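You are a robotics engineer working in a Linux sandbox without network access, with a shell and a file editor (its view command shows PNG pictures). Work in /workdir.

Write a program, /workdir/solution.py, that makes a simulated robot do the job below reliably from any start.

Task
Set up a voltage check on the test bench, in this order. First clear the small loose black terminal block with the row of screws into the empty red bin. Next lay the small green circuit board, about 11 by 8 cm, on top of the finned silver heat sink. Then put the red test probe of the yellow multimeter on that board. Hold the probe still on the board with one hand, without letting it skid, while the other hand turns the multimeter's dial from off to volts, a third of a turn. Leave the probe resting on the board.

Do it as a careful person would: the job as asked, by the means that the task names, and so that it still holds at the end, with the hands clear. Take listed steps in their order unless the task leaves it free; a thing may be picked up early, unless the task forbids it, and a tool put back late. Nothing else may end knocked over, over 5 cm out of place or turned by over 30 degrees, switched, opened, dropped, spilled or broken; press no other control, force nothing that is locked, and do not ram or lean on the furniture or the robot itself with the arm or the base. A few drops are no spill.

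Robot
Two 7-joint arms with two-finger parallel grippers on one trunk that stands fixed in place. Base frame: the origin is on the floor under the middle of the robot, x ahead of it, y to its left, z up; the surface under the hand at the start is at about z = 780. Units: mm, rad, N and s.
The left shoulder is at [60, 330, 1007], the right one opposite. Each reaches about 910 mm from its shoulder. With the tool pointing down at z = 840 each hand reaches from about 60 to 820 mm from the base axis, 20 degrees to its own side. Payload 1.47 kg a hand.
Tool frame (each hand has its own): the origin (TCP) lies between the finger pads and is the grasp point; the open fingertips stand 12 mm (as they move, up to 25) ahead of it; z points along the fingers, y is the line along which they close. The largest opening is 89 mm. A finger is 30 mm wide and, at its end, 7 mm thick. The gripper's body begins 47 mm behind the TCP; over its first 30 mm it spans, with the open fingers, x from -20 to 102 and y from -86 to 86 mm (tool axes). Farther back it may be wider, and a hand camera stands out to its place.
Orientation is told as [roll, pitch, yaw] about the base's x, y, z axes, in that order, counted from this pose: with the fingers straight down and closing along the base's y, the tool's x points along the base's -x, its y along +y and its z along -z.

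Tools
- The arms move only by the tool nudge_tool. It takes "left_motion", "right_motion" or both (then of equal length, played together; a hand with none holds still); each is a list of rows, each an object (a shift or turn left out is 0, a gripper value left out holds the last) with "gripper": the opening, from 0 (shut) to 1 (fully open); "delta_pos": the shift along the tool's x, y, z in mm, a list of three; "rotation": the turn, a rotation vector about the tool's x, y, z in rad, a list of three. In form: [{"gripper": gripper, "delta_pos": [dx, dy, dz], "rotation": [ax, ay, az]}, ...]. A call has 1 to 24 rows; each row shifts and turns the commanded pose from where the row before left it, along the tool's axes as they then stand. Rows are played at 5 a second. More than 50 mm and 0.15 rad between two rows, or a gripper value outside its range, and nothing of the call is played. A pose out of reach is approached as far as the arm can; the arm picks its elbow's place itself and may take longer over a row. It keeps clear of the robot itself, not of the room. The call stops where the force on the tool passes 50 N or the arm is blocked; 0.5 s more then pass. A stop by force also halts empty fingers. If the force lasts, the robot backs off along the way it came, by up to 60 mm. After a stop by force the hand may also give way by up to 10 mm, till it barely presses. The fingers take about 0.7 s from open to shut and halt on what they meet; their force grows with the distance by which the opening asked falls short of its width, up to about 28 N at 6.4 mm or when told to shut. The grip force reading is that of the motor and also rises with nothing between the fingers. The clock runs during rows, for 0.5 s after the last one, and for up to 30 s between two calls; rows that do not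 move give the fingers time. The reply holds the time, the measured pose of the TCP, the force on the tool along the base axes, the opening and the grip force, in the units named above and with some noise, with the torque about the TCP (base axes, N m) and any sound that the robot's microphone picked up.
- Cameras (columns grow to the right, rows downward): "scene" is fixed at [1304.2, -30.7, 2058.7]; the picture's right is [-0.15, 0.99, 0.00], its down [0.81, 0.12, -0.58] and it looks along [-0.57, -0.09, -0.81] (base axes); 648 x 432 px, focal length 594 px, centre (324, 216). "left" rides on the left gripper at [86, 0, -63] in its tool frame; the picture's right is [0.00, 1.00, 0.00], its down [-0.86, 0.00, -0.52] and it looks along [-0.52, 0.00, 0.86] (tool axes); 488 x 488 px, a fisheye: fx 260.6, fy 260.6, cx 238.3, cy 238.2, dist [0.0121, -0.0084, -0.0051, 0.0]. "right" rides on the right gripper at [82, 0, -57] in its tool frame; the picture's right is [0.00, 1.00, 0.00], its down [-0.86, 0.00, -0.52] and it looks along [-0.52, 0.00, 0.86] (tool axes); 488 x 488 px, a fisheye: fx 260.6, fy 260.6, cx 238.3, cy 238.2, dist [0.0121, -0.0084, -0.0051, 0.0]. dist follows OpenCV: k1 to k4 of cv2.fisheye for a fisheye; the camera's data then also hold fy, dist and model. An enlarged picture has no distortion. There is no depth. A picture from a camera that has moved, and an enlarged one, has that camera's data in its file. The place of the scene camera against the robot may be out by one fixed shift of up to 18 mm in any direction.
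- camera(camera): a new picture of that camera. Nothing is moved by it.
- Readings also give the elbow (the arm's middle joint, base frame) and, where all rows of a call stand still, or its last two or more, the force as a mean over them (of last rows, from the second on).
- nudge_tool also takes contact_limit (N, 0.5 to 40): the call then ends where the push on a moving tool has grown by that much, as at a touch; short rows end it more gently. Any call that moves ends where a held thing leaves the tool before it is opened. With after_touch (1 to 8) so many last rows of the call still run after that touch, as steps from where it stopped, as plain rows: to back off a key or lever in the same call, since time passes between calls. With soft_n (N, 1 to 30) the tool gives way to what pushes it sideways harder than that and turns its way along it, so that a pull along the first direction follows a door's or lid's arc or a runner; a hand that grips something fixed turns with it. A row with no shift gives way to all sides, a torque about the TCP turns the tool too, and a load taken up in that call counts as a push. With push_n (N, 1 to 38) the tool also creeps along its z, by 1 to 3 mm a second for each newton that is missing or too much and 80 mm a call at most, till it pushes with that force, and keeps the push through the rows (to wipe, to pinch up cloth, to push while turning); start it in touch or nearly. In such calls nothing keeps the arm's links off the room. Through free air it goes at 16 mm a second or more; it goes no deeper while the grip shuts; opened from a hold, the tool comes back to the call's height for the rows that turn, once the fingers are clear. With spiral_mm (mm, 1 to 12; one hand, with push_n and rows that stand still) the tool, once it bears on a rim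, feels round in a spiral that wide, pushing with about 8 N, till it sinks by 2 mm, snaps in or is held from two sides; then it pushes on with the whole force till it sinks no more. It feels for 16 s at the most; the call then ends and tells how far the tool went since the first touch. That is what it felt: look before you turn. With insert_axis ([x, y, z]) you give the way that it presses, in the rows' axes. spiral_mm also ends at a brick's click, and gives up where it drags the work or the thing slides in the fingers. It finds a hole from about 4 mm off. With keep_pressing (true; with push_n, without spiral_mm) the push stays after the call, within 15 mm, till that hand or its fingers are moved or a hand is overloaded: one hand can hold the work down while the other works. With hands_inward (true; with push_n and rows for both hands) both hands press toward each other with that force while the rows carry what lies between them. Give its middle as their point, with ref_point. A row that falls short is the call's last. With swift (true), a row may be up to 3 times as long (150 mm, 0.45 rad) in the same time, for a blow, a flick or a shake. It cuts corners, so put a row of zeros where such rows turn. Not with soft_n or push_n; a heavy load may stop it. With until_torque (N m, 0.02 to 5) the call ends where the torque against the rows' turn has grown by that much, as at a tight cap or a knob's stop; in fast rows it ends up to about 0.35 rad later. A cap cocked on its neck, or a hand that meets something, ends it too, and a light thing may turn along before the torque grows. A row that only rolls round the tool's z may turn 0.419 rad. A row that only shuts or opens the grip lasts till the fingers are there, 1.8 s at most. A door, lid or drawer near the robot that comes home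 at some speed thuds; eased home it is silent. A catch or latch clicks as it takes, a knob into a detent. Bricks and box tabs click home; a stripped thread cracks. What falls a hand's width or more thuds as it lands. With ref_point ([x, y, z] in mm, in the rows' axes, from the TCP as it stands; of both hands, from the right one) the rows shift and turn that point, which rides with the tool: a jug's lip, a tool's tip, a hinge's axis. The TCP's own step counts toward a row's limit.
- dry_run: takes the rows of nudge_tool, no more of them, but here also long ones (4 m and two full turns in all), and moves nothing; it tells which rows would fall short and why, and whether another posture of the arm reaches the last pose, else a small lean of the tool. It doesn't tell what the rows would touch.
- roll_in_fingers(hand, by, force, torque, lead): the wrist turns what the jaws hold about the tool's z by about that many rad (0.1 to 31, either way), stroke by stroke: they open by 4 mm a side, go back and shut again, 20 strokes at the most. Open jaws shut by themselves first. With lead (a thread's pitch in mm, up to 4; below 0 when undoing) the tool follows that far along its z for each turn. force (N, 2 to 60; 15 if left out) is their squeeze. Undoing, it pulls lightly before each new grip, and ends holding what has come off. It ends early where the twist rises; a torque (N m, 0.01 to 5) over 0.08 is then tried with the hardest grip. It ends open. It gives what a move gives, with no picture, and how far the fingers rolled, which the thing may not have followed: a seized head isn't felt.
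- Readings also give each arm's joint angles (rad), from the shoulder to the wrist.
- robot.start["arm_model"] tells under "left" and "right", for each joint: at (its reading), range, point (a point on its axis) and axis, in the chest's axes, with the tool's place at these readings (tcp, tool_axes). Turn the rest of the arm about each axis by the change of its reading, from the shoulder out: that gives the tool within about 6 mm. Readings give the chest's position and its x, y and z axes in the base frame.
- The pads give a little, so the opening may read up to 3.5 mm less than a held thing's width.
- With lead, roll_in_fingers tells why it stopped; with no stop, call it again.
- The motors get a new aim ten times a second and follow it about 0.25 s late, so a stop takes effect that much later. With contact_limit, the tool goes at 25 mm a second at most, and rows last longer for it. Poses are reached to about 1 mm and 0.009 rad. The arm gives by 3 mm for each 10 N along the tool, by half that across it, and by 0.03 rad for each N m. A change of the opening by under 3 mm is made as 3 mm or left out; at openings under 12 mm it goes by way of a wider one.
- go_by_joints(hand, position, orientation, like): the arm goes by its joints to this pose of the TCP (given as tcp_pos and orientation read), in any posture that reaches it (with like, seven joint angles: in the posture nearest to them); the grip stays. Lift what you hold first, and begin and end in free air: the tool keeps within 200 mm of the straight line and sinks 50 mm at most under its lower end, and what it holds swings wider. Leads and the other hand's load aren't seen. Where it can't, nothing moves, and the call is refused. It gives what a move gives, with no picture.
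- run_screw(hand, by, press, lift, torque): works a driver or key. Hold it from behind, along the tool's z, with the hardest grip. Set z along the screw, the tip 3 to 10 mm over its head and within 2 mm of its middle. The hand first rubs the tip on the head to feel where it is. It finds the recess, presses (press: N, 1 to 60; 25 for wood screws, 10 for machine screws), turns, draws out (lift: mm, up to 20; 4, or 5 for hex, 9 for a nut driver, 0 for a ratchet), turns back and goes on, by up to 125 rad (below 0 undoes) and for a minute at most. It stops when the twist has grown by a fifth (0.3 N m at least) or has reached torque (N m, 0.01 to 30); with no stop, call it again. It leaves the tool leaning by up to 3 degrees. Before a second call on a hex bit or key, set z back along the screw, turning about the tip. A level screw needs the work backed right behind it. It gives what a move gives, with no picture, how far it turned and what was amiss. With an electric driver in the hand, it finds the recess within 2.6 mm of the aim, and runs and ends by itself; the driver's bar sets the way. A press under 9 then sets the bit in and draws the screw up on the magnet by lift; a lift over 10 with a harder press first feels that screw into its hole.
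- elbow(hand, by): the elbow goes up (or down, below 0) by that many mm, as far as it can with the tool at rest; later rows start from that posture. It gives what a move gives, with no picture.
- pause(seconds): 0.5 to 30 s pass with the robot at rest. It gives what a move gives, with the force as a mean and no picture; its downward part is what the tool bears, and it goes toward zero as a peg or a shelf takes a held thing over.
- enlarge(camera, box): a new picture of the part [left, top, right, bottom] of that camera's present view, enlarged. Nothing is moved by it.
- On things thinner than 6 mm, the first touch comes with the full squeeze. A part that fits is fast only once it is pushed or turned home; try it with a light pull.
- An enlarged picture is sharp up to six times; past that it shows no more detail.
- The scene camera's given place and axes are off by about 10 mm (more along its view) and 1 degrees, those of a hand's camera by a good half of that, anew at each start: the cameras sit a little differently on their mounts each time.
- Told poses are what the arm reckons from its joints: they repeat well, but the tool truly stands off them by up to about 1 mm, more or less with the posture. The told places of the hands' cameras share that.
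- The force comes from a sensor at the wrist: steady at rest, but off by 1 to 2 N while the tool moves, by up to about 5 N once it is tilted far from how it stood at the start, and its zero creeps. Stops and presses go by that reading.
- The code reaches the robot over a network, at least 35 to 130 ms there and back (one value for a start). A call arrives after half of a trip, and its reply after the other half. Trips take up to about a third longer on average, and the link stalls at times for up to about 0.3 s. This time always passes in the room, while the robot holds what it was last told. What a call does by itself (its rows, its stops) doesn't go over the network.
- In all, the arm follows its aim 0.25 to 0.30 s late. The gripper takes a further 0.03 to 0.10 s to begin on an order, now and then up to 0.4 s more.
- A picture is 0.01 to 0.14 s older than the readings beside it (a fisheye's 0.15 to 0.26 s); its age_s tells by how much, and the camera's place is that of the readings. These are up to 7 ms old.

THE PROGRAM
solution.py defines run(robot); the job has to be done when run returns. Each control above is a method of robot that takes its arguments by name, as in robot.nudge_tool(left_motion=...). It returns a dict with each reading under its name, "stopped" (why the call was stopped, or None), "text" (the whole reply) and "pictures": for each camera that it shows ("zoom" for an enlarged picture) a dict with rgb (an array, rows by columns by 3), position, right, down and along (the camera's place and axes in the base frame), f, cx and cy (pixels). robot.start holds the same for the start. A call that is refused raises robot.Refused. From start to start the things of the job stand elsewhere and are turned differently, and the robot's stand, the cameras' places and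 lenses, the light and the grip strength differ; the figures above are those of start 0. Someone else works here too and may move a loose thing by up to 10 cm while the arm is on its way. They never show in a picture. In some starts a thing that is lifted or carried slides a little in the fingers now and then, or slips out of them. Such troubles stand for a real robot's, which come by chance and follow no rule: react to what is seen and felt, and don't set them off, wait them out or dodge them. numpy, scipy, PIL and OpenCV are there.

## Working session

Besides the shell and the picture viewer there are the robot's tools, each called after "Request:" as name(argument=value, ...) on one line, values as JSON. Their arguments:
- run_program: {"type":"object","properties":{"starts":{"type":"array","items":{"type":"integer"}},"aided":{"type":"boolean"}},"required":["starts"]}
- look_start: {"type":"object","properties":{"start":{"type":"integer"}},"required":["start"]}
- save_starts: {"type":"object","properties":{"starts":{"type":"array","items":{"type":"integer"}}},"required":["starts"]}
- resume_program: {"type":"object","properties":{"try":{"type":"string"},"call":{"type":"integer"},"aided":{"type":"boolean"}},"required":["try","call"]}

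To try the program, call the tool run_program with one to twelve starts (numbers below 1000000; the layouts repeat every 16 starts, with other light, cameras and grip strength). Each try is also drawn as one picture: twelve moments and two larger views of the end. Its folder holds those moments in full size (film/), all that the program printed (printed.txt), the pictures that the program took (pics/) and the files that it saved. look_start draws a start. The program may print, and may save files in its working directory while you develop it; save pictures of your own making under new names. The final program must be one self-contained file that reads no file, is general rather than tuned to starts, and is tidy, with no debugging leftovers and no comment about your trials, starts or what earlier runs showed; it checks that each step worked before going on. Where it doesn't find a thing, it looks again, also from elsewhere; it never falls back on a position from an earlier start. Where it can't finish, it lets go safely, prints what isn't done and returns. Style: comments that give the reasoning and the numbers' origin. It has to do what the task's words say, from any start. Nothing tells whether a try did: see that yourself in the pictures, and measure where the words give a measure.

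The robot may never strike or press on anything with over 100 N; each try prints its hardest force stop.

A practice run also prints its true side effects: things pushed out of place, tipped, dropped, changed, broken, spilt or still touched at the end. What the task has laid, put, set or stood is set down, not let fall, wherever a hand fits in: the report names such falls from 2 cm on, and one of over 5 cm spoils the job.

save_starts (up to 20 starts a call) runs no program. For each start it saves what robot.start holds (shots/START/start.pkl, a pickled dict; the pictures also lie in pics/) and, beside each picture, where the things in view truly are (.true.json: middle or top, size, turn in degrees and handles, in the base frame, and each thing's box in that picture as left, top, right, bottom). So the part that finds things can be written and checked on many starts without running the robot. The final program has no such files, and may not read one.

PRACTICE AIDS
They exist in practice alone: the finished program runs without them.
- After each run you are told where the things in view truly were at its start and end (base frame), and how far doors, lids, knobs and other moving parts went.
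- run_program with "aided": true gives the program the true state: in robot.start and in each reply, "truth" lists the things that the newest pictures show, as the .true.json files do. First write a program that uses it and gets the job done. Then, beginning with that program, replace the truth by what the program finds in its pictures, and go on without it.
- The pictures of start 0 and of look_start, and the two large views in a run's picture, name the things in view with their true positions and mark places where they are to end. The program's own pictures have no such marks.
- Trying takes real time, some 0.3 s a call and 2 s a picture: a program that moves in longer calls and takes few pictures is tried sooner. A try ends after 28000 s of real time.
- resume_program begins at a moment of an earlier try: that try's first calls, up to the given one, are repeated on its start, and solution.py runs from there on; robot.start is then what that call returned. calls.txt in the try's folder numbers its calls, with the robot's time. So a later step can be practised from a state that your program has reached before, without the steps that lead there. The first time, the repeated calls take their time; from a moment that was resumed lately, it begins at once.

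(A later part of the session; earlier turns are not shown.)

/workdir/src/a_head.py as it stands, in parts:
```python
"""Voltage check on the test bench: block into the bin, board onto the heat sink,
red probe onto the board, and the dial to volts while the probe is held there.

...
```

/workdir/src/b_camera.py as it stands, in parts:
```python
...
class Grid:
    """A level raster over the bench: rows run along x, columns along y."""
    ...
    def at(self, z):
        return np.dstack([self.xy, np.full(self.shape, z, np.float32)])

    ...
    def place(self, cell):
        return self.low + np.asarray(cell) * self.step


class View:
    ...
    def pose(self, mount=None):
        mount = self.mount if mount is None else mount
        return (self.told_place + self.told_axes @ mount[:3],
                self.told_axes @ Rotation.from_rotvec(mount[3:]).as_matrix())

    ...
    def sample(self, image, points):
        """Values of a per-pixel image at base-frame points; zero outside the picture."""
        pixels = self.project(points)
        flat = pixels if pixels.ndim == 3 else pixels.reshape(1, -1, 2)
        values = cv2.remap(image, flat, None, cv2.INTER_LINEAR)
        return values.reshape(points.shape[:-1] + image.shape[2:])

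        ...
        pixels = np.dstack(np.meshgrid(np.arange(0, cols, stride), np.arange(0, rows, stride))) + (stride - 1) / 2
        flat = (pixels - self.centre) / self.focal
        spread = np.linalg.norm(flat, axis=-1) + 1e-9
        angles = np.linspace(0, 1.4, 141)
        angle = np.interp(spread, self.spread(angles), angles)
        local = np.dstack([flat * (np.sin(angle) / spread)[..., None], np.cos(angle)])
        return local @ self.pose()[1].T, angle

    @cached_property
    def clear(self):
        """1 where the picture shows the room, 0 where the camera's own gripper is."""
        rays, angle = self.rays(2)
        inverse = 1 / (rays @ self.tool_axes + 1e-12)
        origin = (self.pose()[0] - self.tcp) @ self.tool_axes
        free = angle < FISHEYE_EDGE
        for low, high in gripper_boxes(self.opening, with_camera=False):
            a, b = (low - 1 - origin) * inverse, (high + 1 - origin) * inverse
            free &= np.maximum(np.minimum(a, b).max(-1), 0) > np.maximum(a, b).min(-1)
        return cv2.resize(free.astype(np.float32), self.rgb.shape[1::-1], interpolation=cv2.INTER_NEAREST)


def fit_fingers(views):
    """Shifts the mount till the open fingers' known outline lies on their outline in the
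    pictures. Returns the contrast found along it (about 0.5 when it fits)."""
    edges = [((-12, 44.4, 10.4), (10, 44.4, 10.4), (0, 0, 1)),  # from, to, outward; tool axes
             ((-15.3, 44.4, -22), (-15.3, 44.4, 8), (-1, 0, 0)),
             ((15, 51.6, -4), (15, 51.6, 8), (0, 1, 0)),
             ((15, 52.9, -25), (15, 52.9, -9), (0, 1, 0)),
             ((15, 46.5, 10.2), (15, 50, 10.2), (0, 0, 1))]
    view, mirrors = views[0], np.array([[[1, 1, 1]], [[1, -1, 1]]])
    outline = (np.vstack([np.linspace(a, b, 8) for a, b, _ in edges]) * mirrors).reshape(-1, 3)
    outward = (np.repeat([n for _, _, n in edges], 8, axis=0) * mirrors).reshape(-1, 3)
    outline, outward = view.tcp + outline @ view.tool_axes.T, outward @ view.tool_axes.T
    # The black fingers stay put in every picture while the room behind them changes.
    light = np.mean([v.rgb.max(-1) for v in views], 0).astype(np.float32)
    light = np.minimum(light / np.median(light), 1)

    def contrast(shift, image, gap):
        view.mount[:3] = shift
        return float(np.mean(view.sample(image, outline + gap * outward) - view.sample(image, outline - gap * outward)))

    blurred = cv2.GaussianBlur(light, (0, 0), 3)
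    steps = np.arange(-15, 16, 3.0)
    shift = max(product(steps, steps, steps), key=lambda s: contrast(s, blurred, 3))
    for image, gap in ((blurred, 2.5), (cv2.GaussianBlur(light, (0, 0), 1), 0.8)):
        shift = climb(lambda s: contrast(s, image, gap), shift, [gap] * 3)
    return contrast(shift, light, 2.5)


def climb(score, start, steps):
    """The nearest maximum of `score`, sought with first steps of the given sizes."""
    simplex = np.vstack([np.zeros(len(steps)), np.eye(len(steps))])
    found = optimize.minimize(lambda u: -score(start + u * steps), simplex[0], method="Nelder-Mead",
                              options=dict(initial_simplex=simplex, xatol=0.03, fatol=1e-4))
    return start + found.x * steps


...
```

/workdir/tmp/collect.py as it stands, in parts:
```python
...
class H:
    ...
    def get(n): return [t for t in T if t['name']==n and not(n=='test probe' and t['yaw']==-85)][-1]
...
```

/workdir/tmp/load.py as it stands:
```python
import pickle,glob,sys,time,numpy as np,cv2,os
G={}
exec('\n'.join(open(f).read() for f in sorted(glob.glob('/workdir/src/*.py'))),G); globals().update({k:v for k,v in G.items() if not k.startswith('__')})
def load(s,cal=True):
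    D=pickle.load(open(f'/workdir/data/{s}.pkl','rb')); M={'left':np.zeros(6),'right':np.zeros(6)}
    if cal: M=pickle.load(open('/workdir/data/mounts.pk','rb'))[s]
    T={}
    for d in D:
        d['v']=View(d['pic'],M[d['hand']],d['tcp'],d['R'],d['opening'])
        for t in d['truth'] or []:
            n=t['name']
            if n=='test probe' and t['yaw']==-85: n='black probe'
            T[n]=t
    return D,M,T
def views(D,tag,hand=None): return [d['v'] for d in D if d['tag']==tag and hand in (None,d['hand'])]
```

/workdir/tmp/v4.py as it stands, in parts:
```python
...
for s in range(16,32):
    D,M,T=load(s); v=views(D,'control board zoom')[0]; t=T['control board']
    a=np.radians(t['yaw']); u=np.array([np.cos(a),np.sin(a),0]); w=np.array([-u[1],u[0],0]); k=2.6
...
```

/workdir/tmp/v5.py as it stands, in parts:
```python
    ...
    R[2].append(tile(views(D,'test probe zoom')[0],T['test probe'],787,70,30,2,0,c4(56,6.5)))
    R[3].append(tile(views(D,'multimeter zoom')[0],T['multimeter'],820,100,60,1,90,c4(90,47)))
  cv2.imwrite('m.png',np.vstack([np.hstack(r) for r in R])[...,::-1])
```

View /workdir/tmp/m.png

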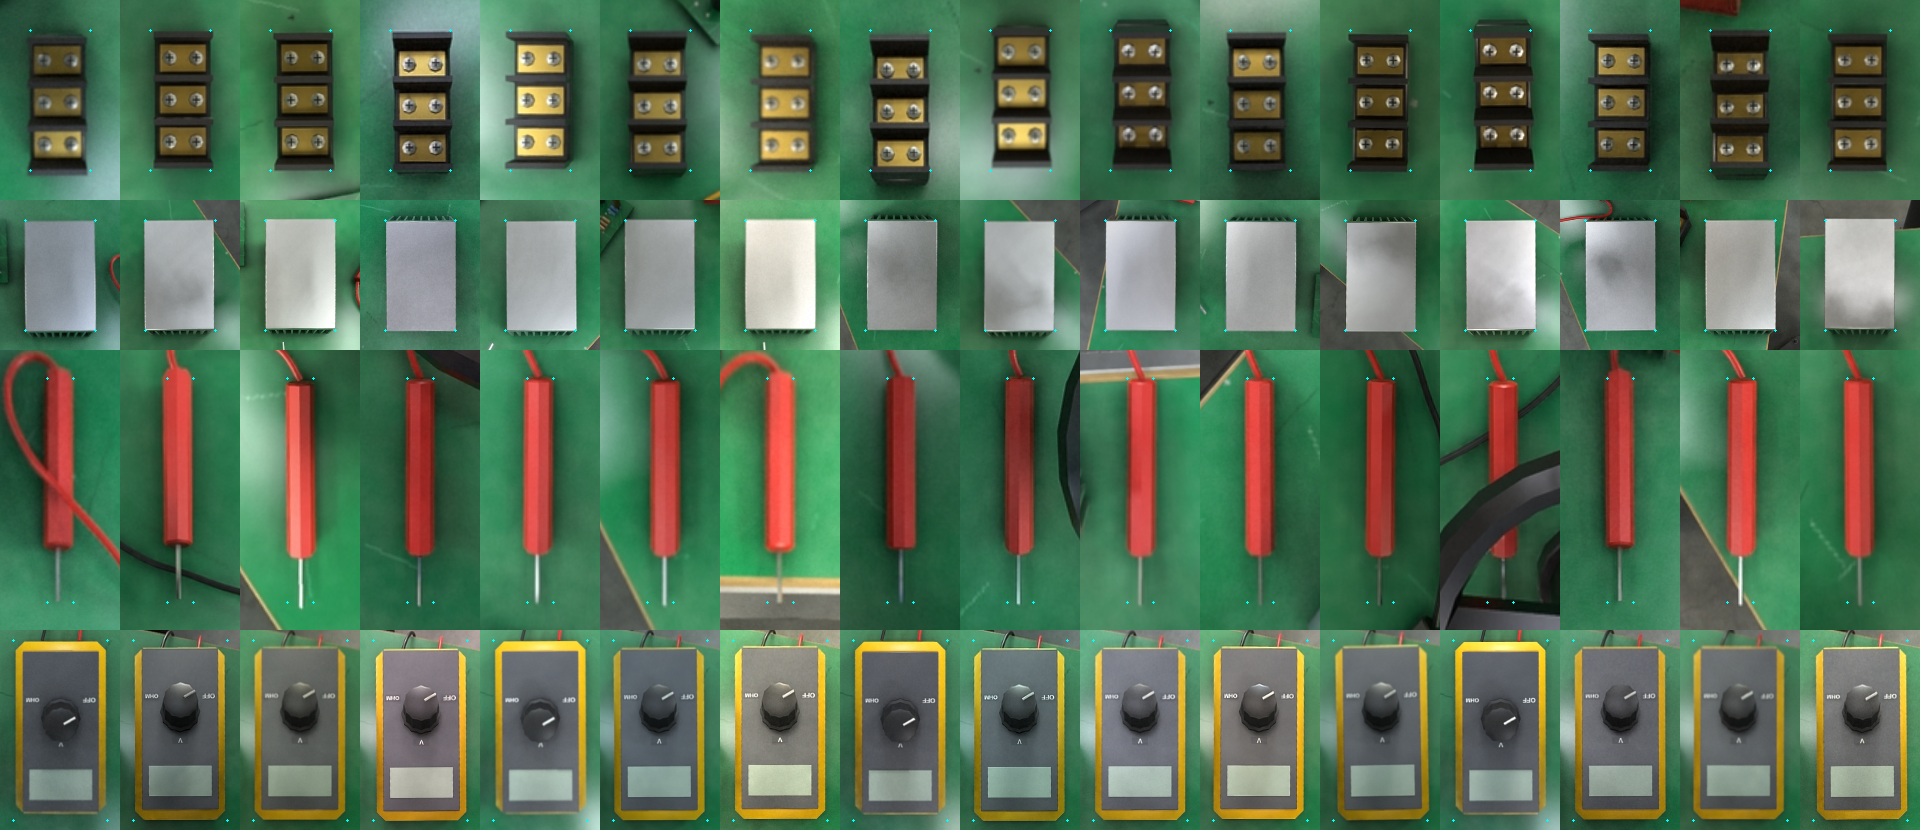

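```bash
cd /workdir/tmp; cat > st.py <<'E'
from load import *
def W(t,P,turn=0):
    a=np.radians(t['yaw']+turn); c,s=np.cos(a),np.sin(a); P=np.array(P,float)
    ce=t.get('centre',t.get('top'))
    return np.stack([ce[0]+c*P[...,0]-s*P[...,1],ce[1]+s*P[...,0]+c*P[...,1],P[...,2]+780],-1)
def rect(a,b,z,x0=0,y0=0): return [(x0+x,y0+y,z) for x in np.linspace(-a,a,5) for y in np.linspace(-b,b,3)]
if __name__=='__main__':
  S={'sink':('heat sink',rect(25,45,36)),'probe':('test probe',rect(30,1,8,-13)),'bin':('red reject bin',rect(60,100,75)),'yel':('multimeter',rect(0,70,40,42)),'face':('multimeter',rect(25,10,40,0,-60)),
   'blockdark':('terminal block',[(x,y,20) for x in(-33,-11,11,33) for y in(-8,0,8)]),'brass':('terminal block',[(x,0,13) for x in(-21,0,21)]),'bench':('terminal block',[(x,y,0) for x in(-45,-20,0,20,45) for y in(-45,45)])}
  out={k:[] for k in S}
  for s in range(16,32):
    D,M,T=load(s)
    for d in D:
        if d['tag']=='start': continue
        v=d['v']; im=cv2.GaussianBlur(v.rgb.astype('f'),(0,0),.8)
        g=im[...,1][(im[...,1]>1.15*im[...,0])&(im[...,1]>im[...,2])&(im[...,1]>30)]; ref=np.median(g)
        for k,(n,P) in S.items():
            Q=W(T[n],P); ok=(v.sample(v.clear,Q)>.99)&(np.linalg.norm(Q[:,:2]-v.pose()[0][:2],axis=1)<220)
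            c=v.sample(im,Q)[ok]; m=c.max(1)+20
            out[k].append(np.c_[(c[:,1]-c[:,0])/m,(c[:,1]-c[:,2])/m,c.max(1)/ref])
  np.set_printoptions(precision=2,suppress=True)
  for k in S:
    a=np.vstack(out[k]); print(k.ljust(10),*[f'{n} {np.percentile(a[:,i],[2,10,50,90,98])}' for i,n in enumerate(('G-R','G-B','L'))])
E
python3 st.py; cat > v6.py <<'E'
from load import *
from st import W
# plane sweep of the averaged close-ups: where all views agree is the true height
def stack(name,tag,X,Y,k,zs,turn=0):
    x,y=np.meshgrid(np.arange(-X,X,1/k),np.arange(-Y,Y,1/k),indexing='ij'); A=[[] for z in zs]; side=[]
    for s in range(16,32):
        D,M,T=load(s); v=views(D,tag)[0]; t=T[name]
        a=np.radians(t['yaw']+turn); side.append((v.pose()[0][:2]-t['centre'][:2])@[np.cos(a),np.sin(a)]>0)
        for i,z in enumerate(zs): A[i].append(v.sample(v.rgb,W(t,np.dstack([x,y,x*0+z]),turn)).astype('f'))
    side=np.array(side); A=np.array(A)
    return A[:,side].mean(1),A[:,~side].mean(1)
def lab(im,X,Y,k,txt):
    im=np.clip(im,0,255).astype('uint8').copy()
    for i in range(-int(X//10)*10,int(X),10): cv2.putText(im,str(i),(0,int((i+X)*k)+3),0,.3,(255,255,0)); im[int((i+X)*k),22::6]=(255,0,255)
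    for i in range(-int(Y//10)*10,int(Y),10): cv2.putText(im,str(i),(int((i+Y)*k)-8,9),0,.3,(255,255,0)); im[12::6,int((i+Y)*k)]=(255,0,255)
    cv2.putText(im,txt,(30,im.shape[0]-5),0,.5,(255,255,255)); return im
zs=[4,10,15,20]; a,b=stack('control board','control board zoom',60,42,4,zs)
r=[lab((a[i]+b[i])/2,60,42,4,f'z{z}') for i,z in enumerate(zs)]
zs=[42,66]; a,b=stack('multimeter','multimeter zoom',96,52,2.5,zs,90)
r+=[lab((a[i]+b[i])/2,96,52,2.5,f'z{z}') for i,z in enumerate(zs)]
cv2.imwrite('m.png',np.hstack(r)[...,::-1])
E
python3 v6.py
```

```text
sink       G-R [-0.03 -0.01  0.01  0.04  0.06] G-B [-0.06 -0.04  0.    0.05  0.06] L [1.12 1.24 1.49 2.02 2.25]
probe      G-R [-0.65 -0.64 -0.59 -0.53 -0.01] G-B [-0.    0.01  0.02  0.04  0.05] L [0.44 1.25 1.62 1.86 1.99]
bin        G-R [-0.71 -0.68 -0.58 -0.48 -0.11] G-B [-0.01  0.01  0.03  0.05  0.22] L [0.54 0.67 0.97 1.23 1.31]
yel        G-R [-0.26 -0.23 -0.18 -0.07  0.12] G-B [0.36 0.42 0.53 0.6  0.65] L [0.84 1.05 1.4  1.97 2.12]
face       G-R [-0.06 -0.02  0.03  0.08  0.1 ] G-B [-0.06 -0.06 -0.04  0.03  0.06] L [0.68 0.73 0.92 1.06 1.14]
blockdark  G-R [-0.08 -0.05  0.    0.14  0.26] G-B [-0.03  0.02  0.09  0.15  0.19] L [0.13 0.2  0.35 0.52 0.64]
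brass      G-R [-0.17 -0.16 -0.14 -0.1  -0.07] G-B [0.25 0.3  0.36 0.4  0.42] L [0.53 0.64 0.81 1.63 1.82]
bench      G-R [0.1  0.3  0.42 0.52 0.6 ] G-B [0.07 0.19 0.27 0.32 0.35] L [0.54 0.81 0.98 1.19 1.52]
```

View /workdir/tmp/m.png

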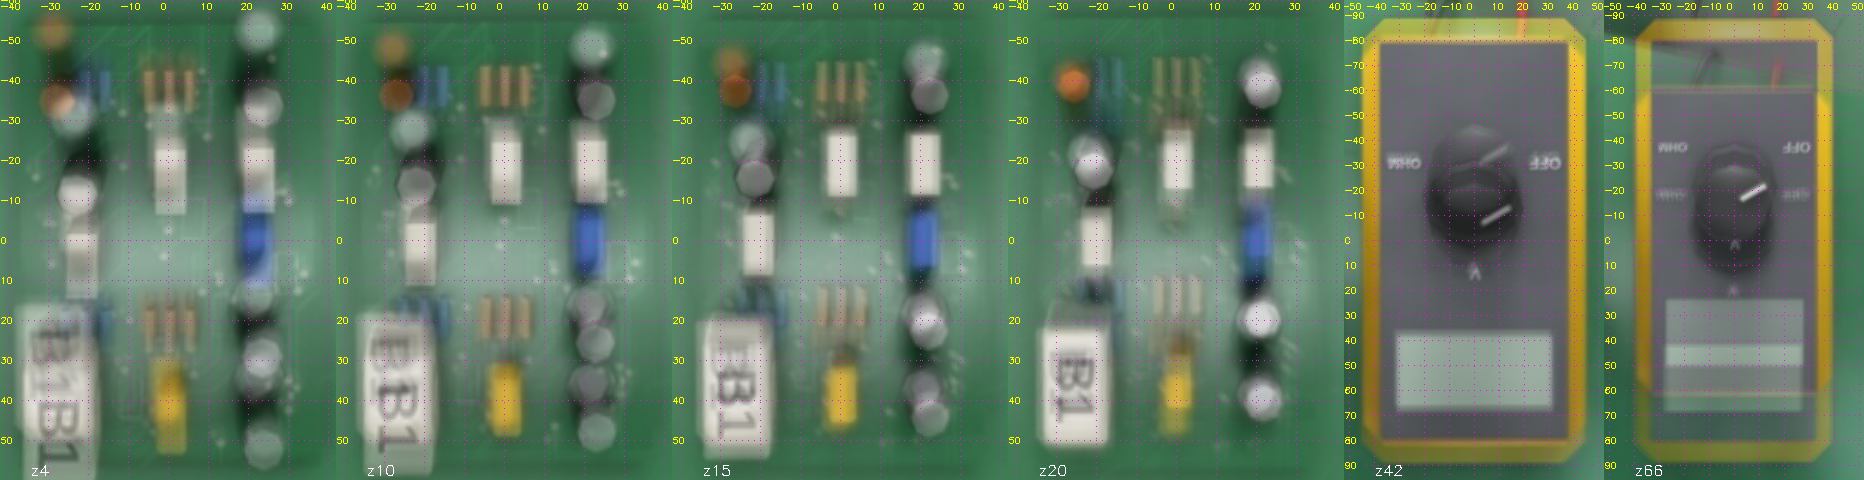

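```bash
cd /workdir
cat > src/d_things.py <<'E'


# ----------------------------------------------------------------------------- finding things

GREEN, RED, YELLOW, BLUE, PALE, DARK = range(6)


def ramp(value, zero, one):
    return np.clip((value - zero) / (one - zero), 0, 1)


def colour_maps(rgb):
    """How much each pixel is of each colour class, 0 to 1. Hues are ratios and lightness is
    counted against the bench's own green, so exposure and colour cast hardly matter."""
    r, g, b = cv2.split(cv2.GaussianBlur(rgb.astype(np.float32), (0, 0), 0.8))
    top = np.maximum(np.maximum(r, g), b)
    over_red, over_blue = (g - r) / (top + 20), (g - b) / (top + 20)
    bench = (over_red > 0.2) & (over_blue > 0.1)
    light = top / (np.median(g[bench]) if bench.sum() > 500 else 120)
    green = ramp(over_red, 0.10, 0.26) * ramp(over_blue, 0.0, 0.08)
    return [green,
            ramp(over_red, -0.18, -0.42) * ramp(over_blue, 0.25, 0.15),
            ramp(over_blue, 0.14, 0.30) * ramp(over_red, 0.12, -0.04) * ramp(over_red, -0.55, -0.40),
            ramp(over_blue, -0.10, -0.28),
            ramp(np.maximum(np.abs(over_red), np.abs(over_blue)), 0.24, 0.09) * ramp(light, 0.55, 0.95),
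            ramp(light, 0.85, 0.5) * (1 - green)]


@dataclass(frozen=True)
class Cue:
    """Points of a thing (x along it, z up from its foot) that show a colour, and points
    next to them that don't. `slope` marks points of an outline whose side wall has that
    colour too: it is their outward direction, and they drop to the foot when it faces the camera."""
    colour: int
    inside: np.ndarray
    outside: np.ndarray
    weight: float = 1.0
    walls: np.ndarray = None


def rim(x, y, z, length, width, gap, count=6):
    """Points along a rectangle's sides, `gap` outside of them, with their outward directions."""
    along = np.linspace(-0.42, 0.42, count)
    across = np.linspace(-0.3, 0.3, max(1, round(count * width / length)) + 1)
    points = ([(t * length, side * (width / 2 + gap), 0, side) for side in (-1, 1) for t in along]
              + [(side * (length / 2 + gap), t * width, side, 0) for side in (-1, 1) for t in across])
    points = np.array(points)
    return np.c_[points[:, :2] + (x, y), np.full(len(points), z)], points[:, 2:]


def patch(colour, x, y, z, length, width, gap, weight=1.0, count=6, solid=False):
    """A rectangle of one colour on a different ground; `solid` if its sides share the colour."""
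    inside, outward = rim(x, y, z, length, width, -min(gap, 0.3 * width), count)
    return Cue(colour, inside, rim(x, y, z, length, width, gap, count)[0], weight, outward if solid else None)


def swapped(cue):
    """The same outline where the colour is that of the ground."""
    return replace(cue, inside=cue.outside, outside=cue.inside)


def block_cues(gap):
    plates = [patch(YELLOW, x, 0, 14, 15, 23, gap + 1, 0.5, 3) for x in (-21.5, 0, 21.5)]
    return plates + [patch(DARK, 0, 0, 21, 70, 30, min(gap, 2), 0.5, solid=True),
                     swapped(patch(GREEN, 0, 0, 21, 70, 30, gap, solid=True))]


def board_cues(gap):
    """The board is green on green, so it is known by its parts: cans, relays and a white box."""
    cans = [patch(PALE, x, y, 20, 8, 8, gap, 0.5, 2) for x, y in ((-38, 21.5), (-19, -21), (19.5, 21.5), (39.5, 21.5))]
    relays = [patch(PALE, x, y, 15, 16, 7.5, gap, 1, 3) for x, y in ((-19, 0.5), (-19, 21), (0.5, -20.5))]
    return cans + relays + [patch(BLUE, 0, 21, 15, 15, 7, gap, 1.5, 3), patch(YELLOW, 38.5, 0.5, 15, 14, 7, gap, 1.5, 3),
                            patch(PALE, 37, -25, 20, 29, 17, gap, 1.5, 4)]


def sink_cues(gap):
    return [patch(PALE, 0, 0, 36, 110, 70, gap, 2, 8), swapped(patch(GREEN, 0, 0, 36, 110, 70, gap, 1, 8))]


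def bin_cues(gap):
    return [patch(RED, 0, 0, 75, 240, 160, gap, 1, 12, solid=True)]


def probe_cues(gap):
    return [patch(RED, 0, 0, 7, 86, 13.5, gap, 1, 10)]


def meter_cues(gap):
    return [swapped(patch(YELLOW, 0, 0, 42, 159, 77, min(gap, 3), 3, 10)), patch(PALE, 52, 0, 42, 32, 63, gap),
            patch(DARK, DIAL_OFFSET, 0, 55, 36, 36, gap + 4, 0.5)]


@dataclass(frozen=True)
class Kind:
    """A kind of thing: its box, how it looks, and after how many degrees it looks the same."""
    name: str
    size: tuple
    cues: object
    period: int = 180


DIAL_OFFSET = -15.0  # the dial's axis along the meter, whose x points to its display
BLOCK = Kind("terminal block", (70, 30, 24), block_cues)
BIN = Kind("red bin", (240, 160, 75), bin_cues)
BOARD = Kind("circuit board", (110, 75, 20), board_cues, 360)
SINK = Kind("heat sink", (110, 70, 36), sink_cues)
PROBE = Kind("red probe", (86, 13.5, 13.5), probe_cues)  # its handle; the metal tip adds 27 mm
METER = Kind("multimeter", (180, 94, 42), meter_cues, 360)


def direction(degrees):
    return np.array([np.cos(np.radians(degrees)), np.sin(np.radians(degrees)), 0])


def wrap(degrees, period=360):
    return (degrees + period / 2) % period - period / 2


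@dataclass(frozen=True)
class Thing:
    """A thing lying level: the middle of its foot, the heading of its x, and how well it matched."""
    kind: Kind
    foot: np.ndarray
    heading: float
    match: float = 0.0

    @property
    def axes(self):
        return np.column_stack([direction(self.heading), direction(self.heading + 90), (0, 0, 1)])

    @property
    def top(self):
        return self.foot[2] + self.kind.size[2]

    def world(self, points):
        return self.foot + np.asarray(points, float) @ self.axes.T

    def local(self, points):
        return (points - self.foot) @ self.axes


class Template:
    """A kind's cues as one weighted list of points, for edges `gap` mm wide."""

    def __init__(self, kind, gap):
        cues = kind.cues(gap)
        total = sum(cue.weight for cue in cues)
        self.points = np.array([np.vstack([getattr(cue, side) for cue in cues]) for side in ("inside", "outside")])
        self.colour = np.concatenate([np.full(len(cue.inside), cue.colour) for cue in cues])
        self.weight = np.concatenate([np.full(len(cue.inside), cue.weight / total / len(cue.inside)) for cue in cues])
        self.walls = np.vstack([np.zeros((len(cue.inside), 2)) if cue.walls is None else cue.walls for cue in cues])

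    def match(self, thing, views):
        """1 for a perfect likeness, 0 for none. What no view shows counts as no likeness."""
        found, seen = 0, 0
        for view in views:
            eye = thing.local(view.pose()[0])
            points = self.points.copy()
            points[:, ((eye[:2] - points[0, :, :2]) * self.walls).sum(1) > 0, 2] = 0
            values = view.sample(view.colours, thing.world(points))
            shown = values[:, np.arange(len(self.colour)), self.colour]
            trust = values[..., -1].min(0) * (300 / np.linalg.norm(eye)) ** 3  # near views are sharper
            found, seen = found + trust * (shown[0] - shown[1]), seen + trust
        return float(self.weight @ (found / np.maximum(seen, 0.1)))


def refine(thing, views):
    """The best match near `thing`, first on wide edges and then on narrow ones."""
    def posed(guess):
        return replace(thing, foot=np.array([guess[0], guess[1], thing.foot[2]]), heading=guess[2])

    guess = np.array([*thing.foot[:2], thing.heading])
    for gap in (4, 2, 1):
        template = Template(thing.kind, gap)
        guess = climb(lambda g: template.match(posed(g), views), guess, [gap, gap, 120 * gap / thing.kind.size[0]])
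    return replace(posed(guess), match=Template(thing.kind, 3).match(posed(guess), views))


def search(kind, views, grid, level=BENCH, keep=3):
    """The best few places in `grid` for a thing of this kind that stands at height `level`."""
    template = Template(kind, 1.5 * grid.step)
    plane = grid.at(level + np.average(template.points[0, :, 2], weights=template.weight))
    found, seen = 0, 0
    for view in views:
        values = view.sample(view.colours, plane)
        trust = values[..., -1:] * (300 / np.linalg.norm(plane - view.pose()[0], axis=-1, keepdims=True)) ** 3
        found, seen = found + trust * values, seen + trust
    colours = cv2.GaussianBlur((found / np.maximum(seen, 0.1)).astype(np.float32), (0, 0), 0.7)
    half = int(np.linalg.norm(template.points[..., :2], axis=-1).max() / grid.step) + 2
    headings = np.arange(0, kind.period, min(10, np.degrees(2.5 / half)))
    scores = np.zeros((len(headings), *grid.shape), np.float32)
    for score, heading in zip(scores, headings):
        cells = (Thing(kind, np.zeros(3), heading).world(template.points)[..., :2] / grid.step).round().astype(int) + half
        for colour in set(template.colour):
            kernel, own = np.zeros((2 * half + 1,) * 2, np.float32), template.colour == colour
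            for side, sign in ((0, 1), (1, -1)):
                np.add.at(kernel, tuple(cells[side, own].T), sign * template.weight[own])
            score += cv2.filter2D(np.ascontiguousarray(colours[..., colour]), -1, kernel, borderType=cv2.BORDER_CONSTANT)
    best, things = scores.max(0), []
    for _ in range(keep):
        cell = np.unravel_index(best.argmax(), best.shape)
        things.append(refine(Thing(kind, np.array([*grid.place(cell), level]), headings[scores[:, cell[0], cell[1]].argmax()]), views))
        best[np.linalg.norm(grid.xy - grid.place(cell), axis=-1) < 0.4 * kind.size[0]] = -1
    return sorted(things, key=lambda thing: -thing.match)
E
python3 - <<'E'
s=open('/workdir/src/b_camera.py').read()
s=s.replace('''def fit_fingers(views):''','''    @cached_property
    def colours(self):
        """The colour classes as layers, and `clear` as the last one."""
        return np.dstack(colour_maps(self.rgb) + [self.clear]).astype(np.float32)


def fit_fingers(views):''').replace('''interpolation=cv2.INTER_NEAREST)


    @cached''','''interpolation=cv2.INTER_NEAREST)

    @cached''')
open('/workdir/src/b_camera.py','w').write(s)
E
cd tmp; cat >> load.py <<'E'
KN={'terminal block':(BLOCK,0,0),'red reject bin':(BIN,90,0),'control board':(BOARD,0,0),'heat sink':(SINK,90,0),'test probe':(PROBE,0,-13),'multimeter':(METER,90,0)}
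def truth(T,n):
    k,turn,off=KN[n]; t=T[n]; c=t.get('centre',t.get('top')); h=t['yaw']+turn
    return Thing(k,np.array([c[0],c[1],780.])+off*direction(h),h)
def err(a,t):
    d=t.local(a.foot); return np.array([d[0],d[1],wrap(a.heading-t.heading,t.kind.period)])
E
cat > f1.py <<'E'
from load import *
grid=Grid((300,-820),(960,480),3)
for s in range(16,32):
    D,M,T=load(s); V=views(D,'survey'); o='';t0=time.time()
    for n in KN:
        t=truth(T,n); r=search(t.kind,V,grid); e=err(r[0],t)
        other=[x.match for x in r if np.linalg.norm(x.foot-t.foot)>25]
        o+=f'{n.split()[-1][:5]} {r[0].match:.2f}/{max(other+[0]):.2f} {np.hypot(*e[:2]):.0f},{e[2]:.0f} | '
    print(s,o,f'{time.time()-t0:.0f}s')
E
python3 f1.py
```

```text
16 block 0.26/0.16 3,-1 | bin 0.73/0.32 3,0 | board 0.62/0.19 2,0 | sink 0.79/0.16 2,0 | probe 0.86/0.37 1,-0 | multi 0.58/0.11 1,-0 |  5s
17 block 0.49/0.13 1,0 | bin 0.39/0.38 22,-0 | board 0.61/0.12 1,-0 | sink 0.76/0.25 1,0 | probe 0.93/0.62 1,1 | multi 0.57/0.19 0,-1 |  5s
18 block 0.34/0.15 3,1 | bin 0.47/0.27 11,-0 | board 0.59/0.11 2,-0 | sink 0.86/0.27 1,1 | probe 0.92/0.00 1,1 | multi 0.59/0.20 2,0 |  5s
19 block 0.43/0.14 4,-0 | bin 0.63/0.15 1,-0 | board 0.64/0.06 1,-0 | sink 0.87/0.29 1,0 | probe 0.88/0.47 1,-0 | multi 0.65/0.18 0,1 |  5s
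20 block 0.41/0.15 3,4 | bin 0.72/0.32 3,1 | board 0.51/0.07 3,0 | sink 0.85/0.16 2,0 | probe 0.79/0.50 2,-0 | multi 0.57/0.10 1,-0 |  5s
21 block 0.33/0.16 1,2 | bin 0.65/0.20 4,0 | board 0.61/0.08 0,-0 | sink 0.78/0.25 2,0 | probe 0.94/0.00 3,0 | multi 0.46/0.19 1,-180 |  5s
22 block 0.54/0.20 3,-0 | bin 0.78/0.32 0,-0 | board 0.53/0.10 1,-0 | sink 0.76/0.17 0,-0 | probe 0.94/0.54 0,-0 | multi 0.48/0.12 1,-0 |  5s
23 block 0.40/0.15 3,0 | bin 0.42/0.19 4,0 | board 0.56/0.06 0,-0 | sink 0.87/0.17 2,0 | probe 0.89/0.54 0,1 | multi 0.63/0.17 0,-1 |  5s
24 block 0.36/0.16 4,0 | bin 0.81/0.19 4,0 | board 0.66/0.11 0,0 | sink 0.81/0.37 1,0 | probe 0.58/0.37 2,-0 | multi 0.46/0.17 2,-179 |  5s
25 block 0.31/0.15 3,0 | bin 0.19/0.19 75,89 | board 0.66/0.11 1,-0 | sink 0.70/0.16 1,-0 | probe 0.89/0.00 1,-1 | multi 0.66/0.20 1,-0 |  5s
26 block 0.36/0.18 3,1 | bin 0.46/0.31 19,1 | board 0.67/0.19 1,-0 | sink 0.80/0.22 1,-0 | probe 0.93/0.00 2,-0 | multi 0.56/0.14 1,-0 |  5s
27 block 0.48/0.17 1,4 | bin 0.76/0.17 2,0 | board 0.40/0.10 1,-1 | sink 0.63/0.26 0,-1 | probe 0.92/0.00 0,0 | multi 0.60/0.20 2,1 |  5s
28 block 0.47/0.15 5,2 | bin 0.31/0.31 34,3 | board 0.61/0.09 1,0 | sink 0.83/0.19 2,1 | probe 0.59/0.38 0,-1 | multi 0.59/0.14 0,0 |  5s
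29 block 0.47/0.16 1,0 | bin 0.71/0.31 0,0 | board 0.60/0.07 1,-1 | sink 0.87/0.35 1,1 | probe 0.92/0.00 1,1 | multi 0.64/0.15 1,0 |  5s
30 block 0.44/0.19 1,-2 | bin 0.53/0.17 4,1 | board 0.69/0.11 1,0 | sink 0.72/0.18 1,0 | probe 0.94/0.53 0,-1 | multi 0.59/0.19 0,-0 |  5s
31 block 0.46/0.13 6,0 | bin 0.68/0.18 1,0 | board 0.58/0.14 2,-1 | sink 0.84/0.33 2,-0 | probe 0.77/0.00 2,0 | multi 0.51/0.17 1,0 |  6s
```

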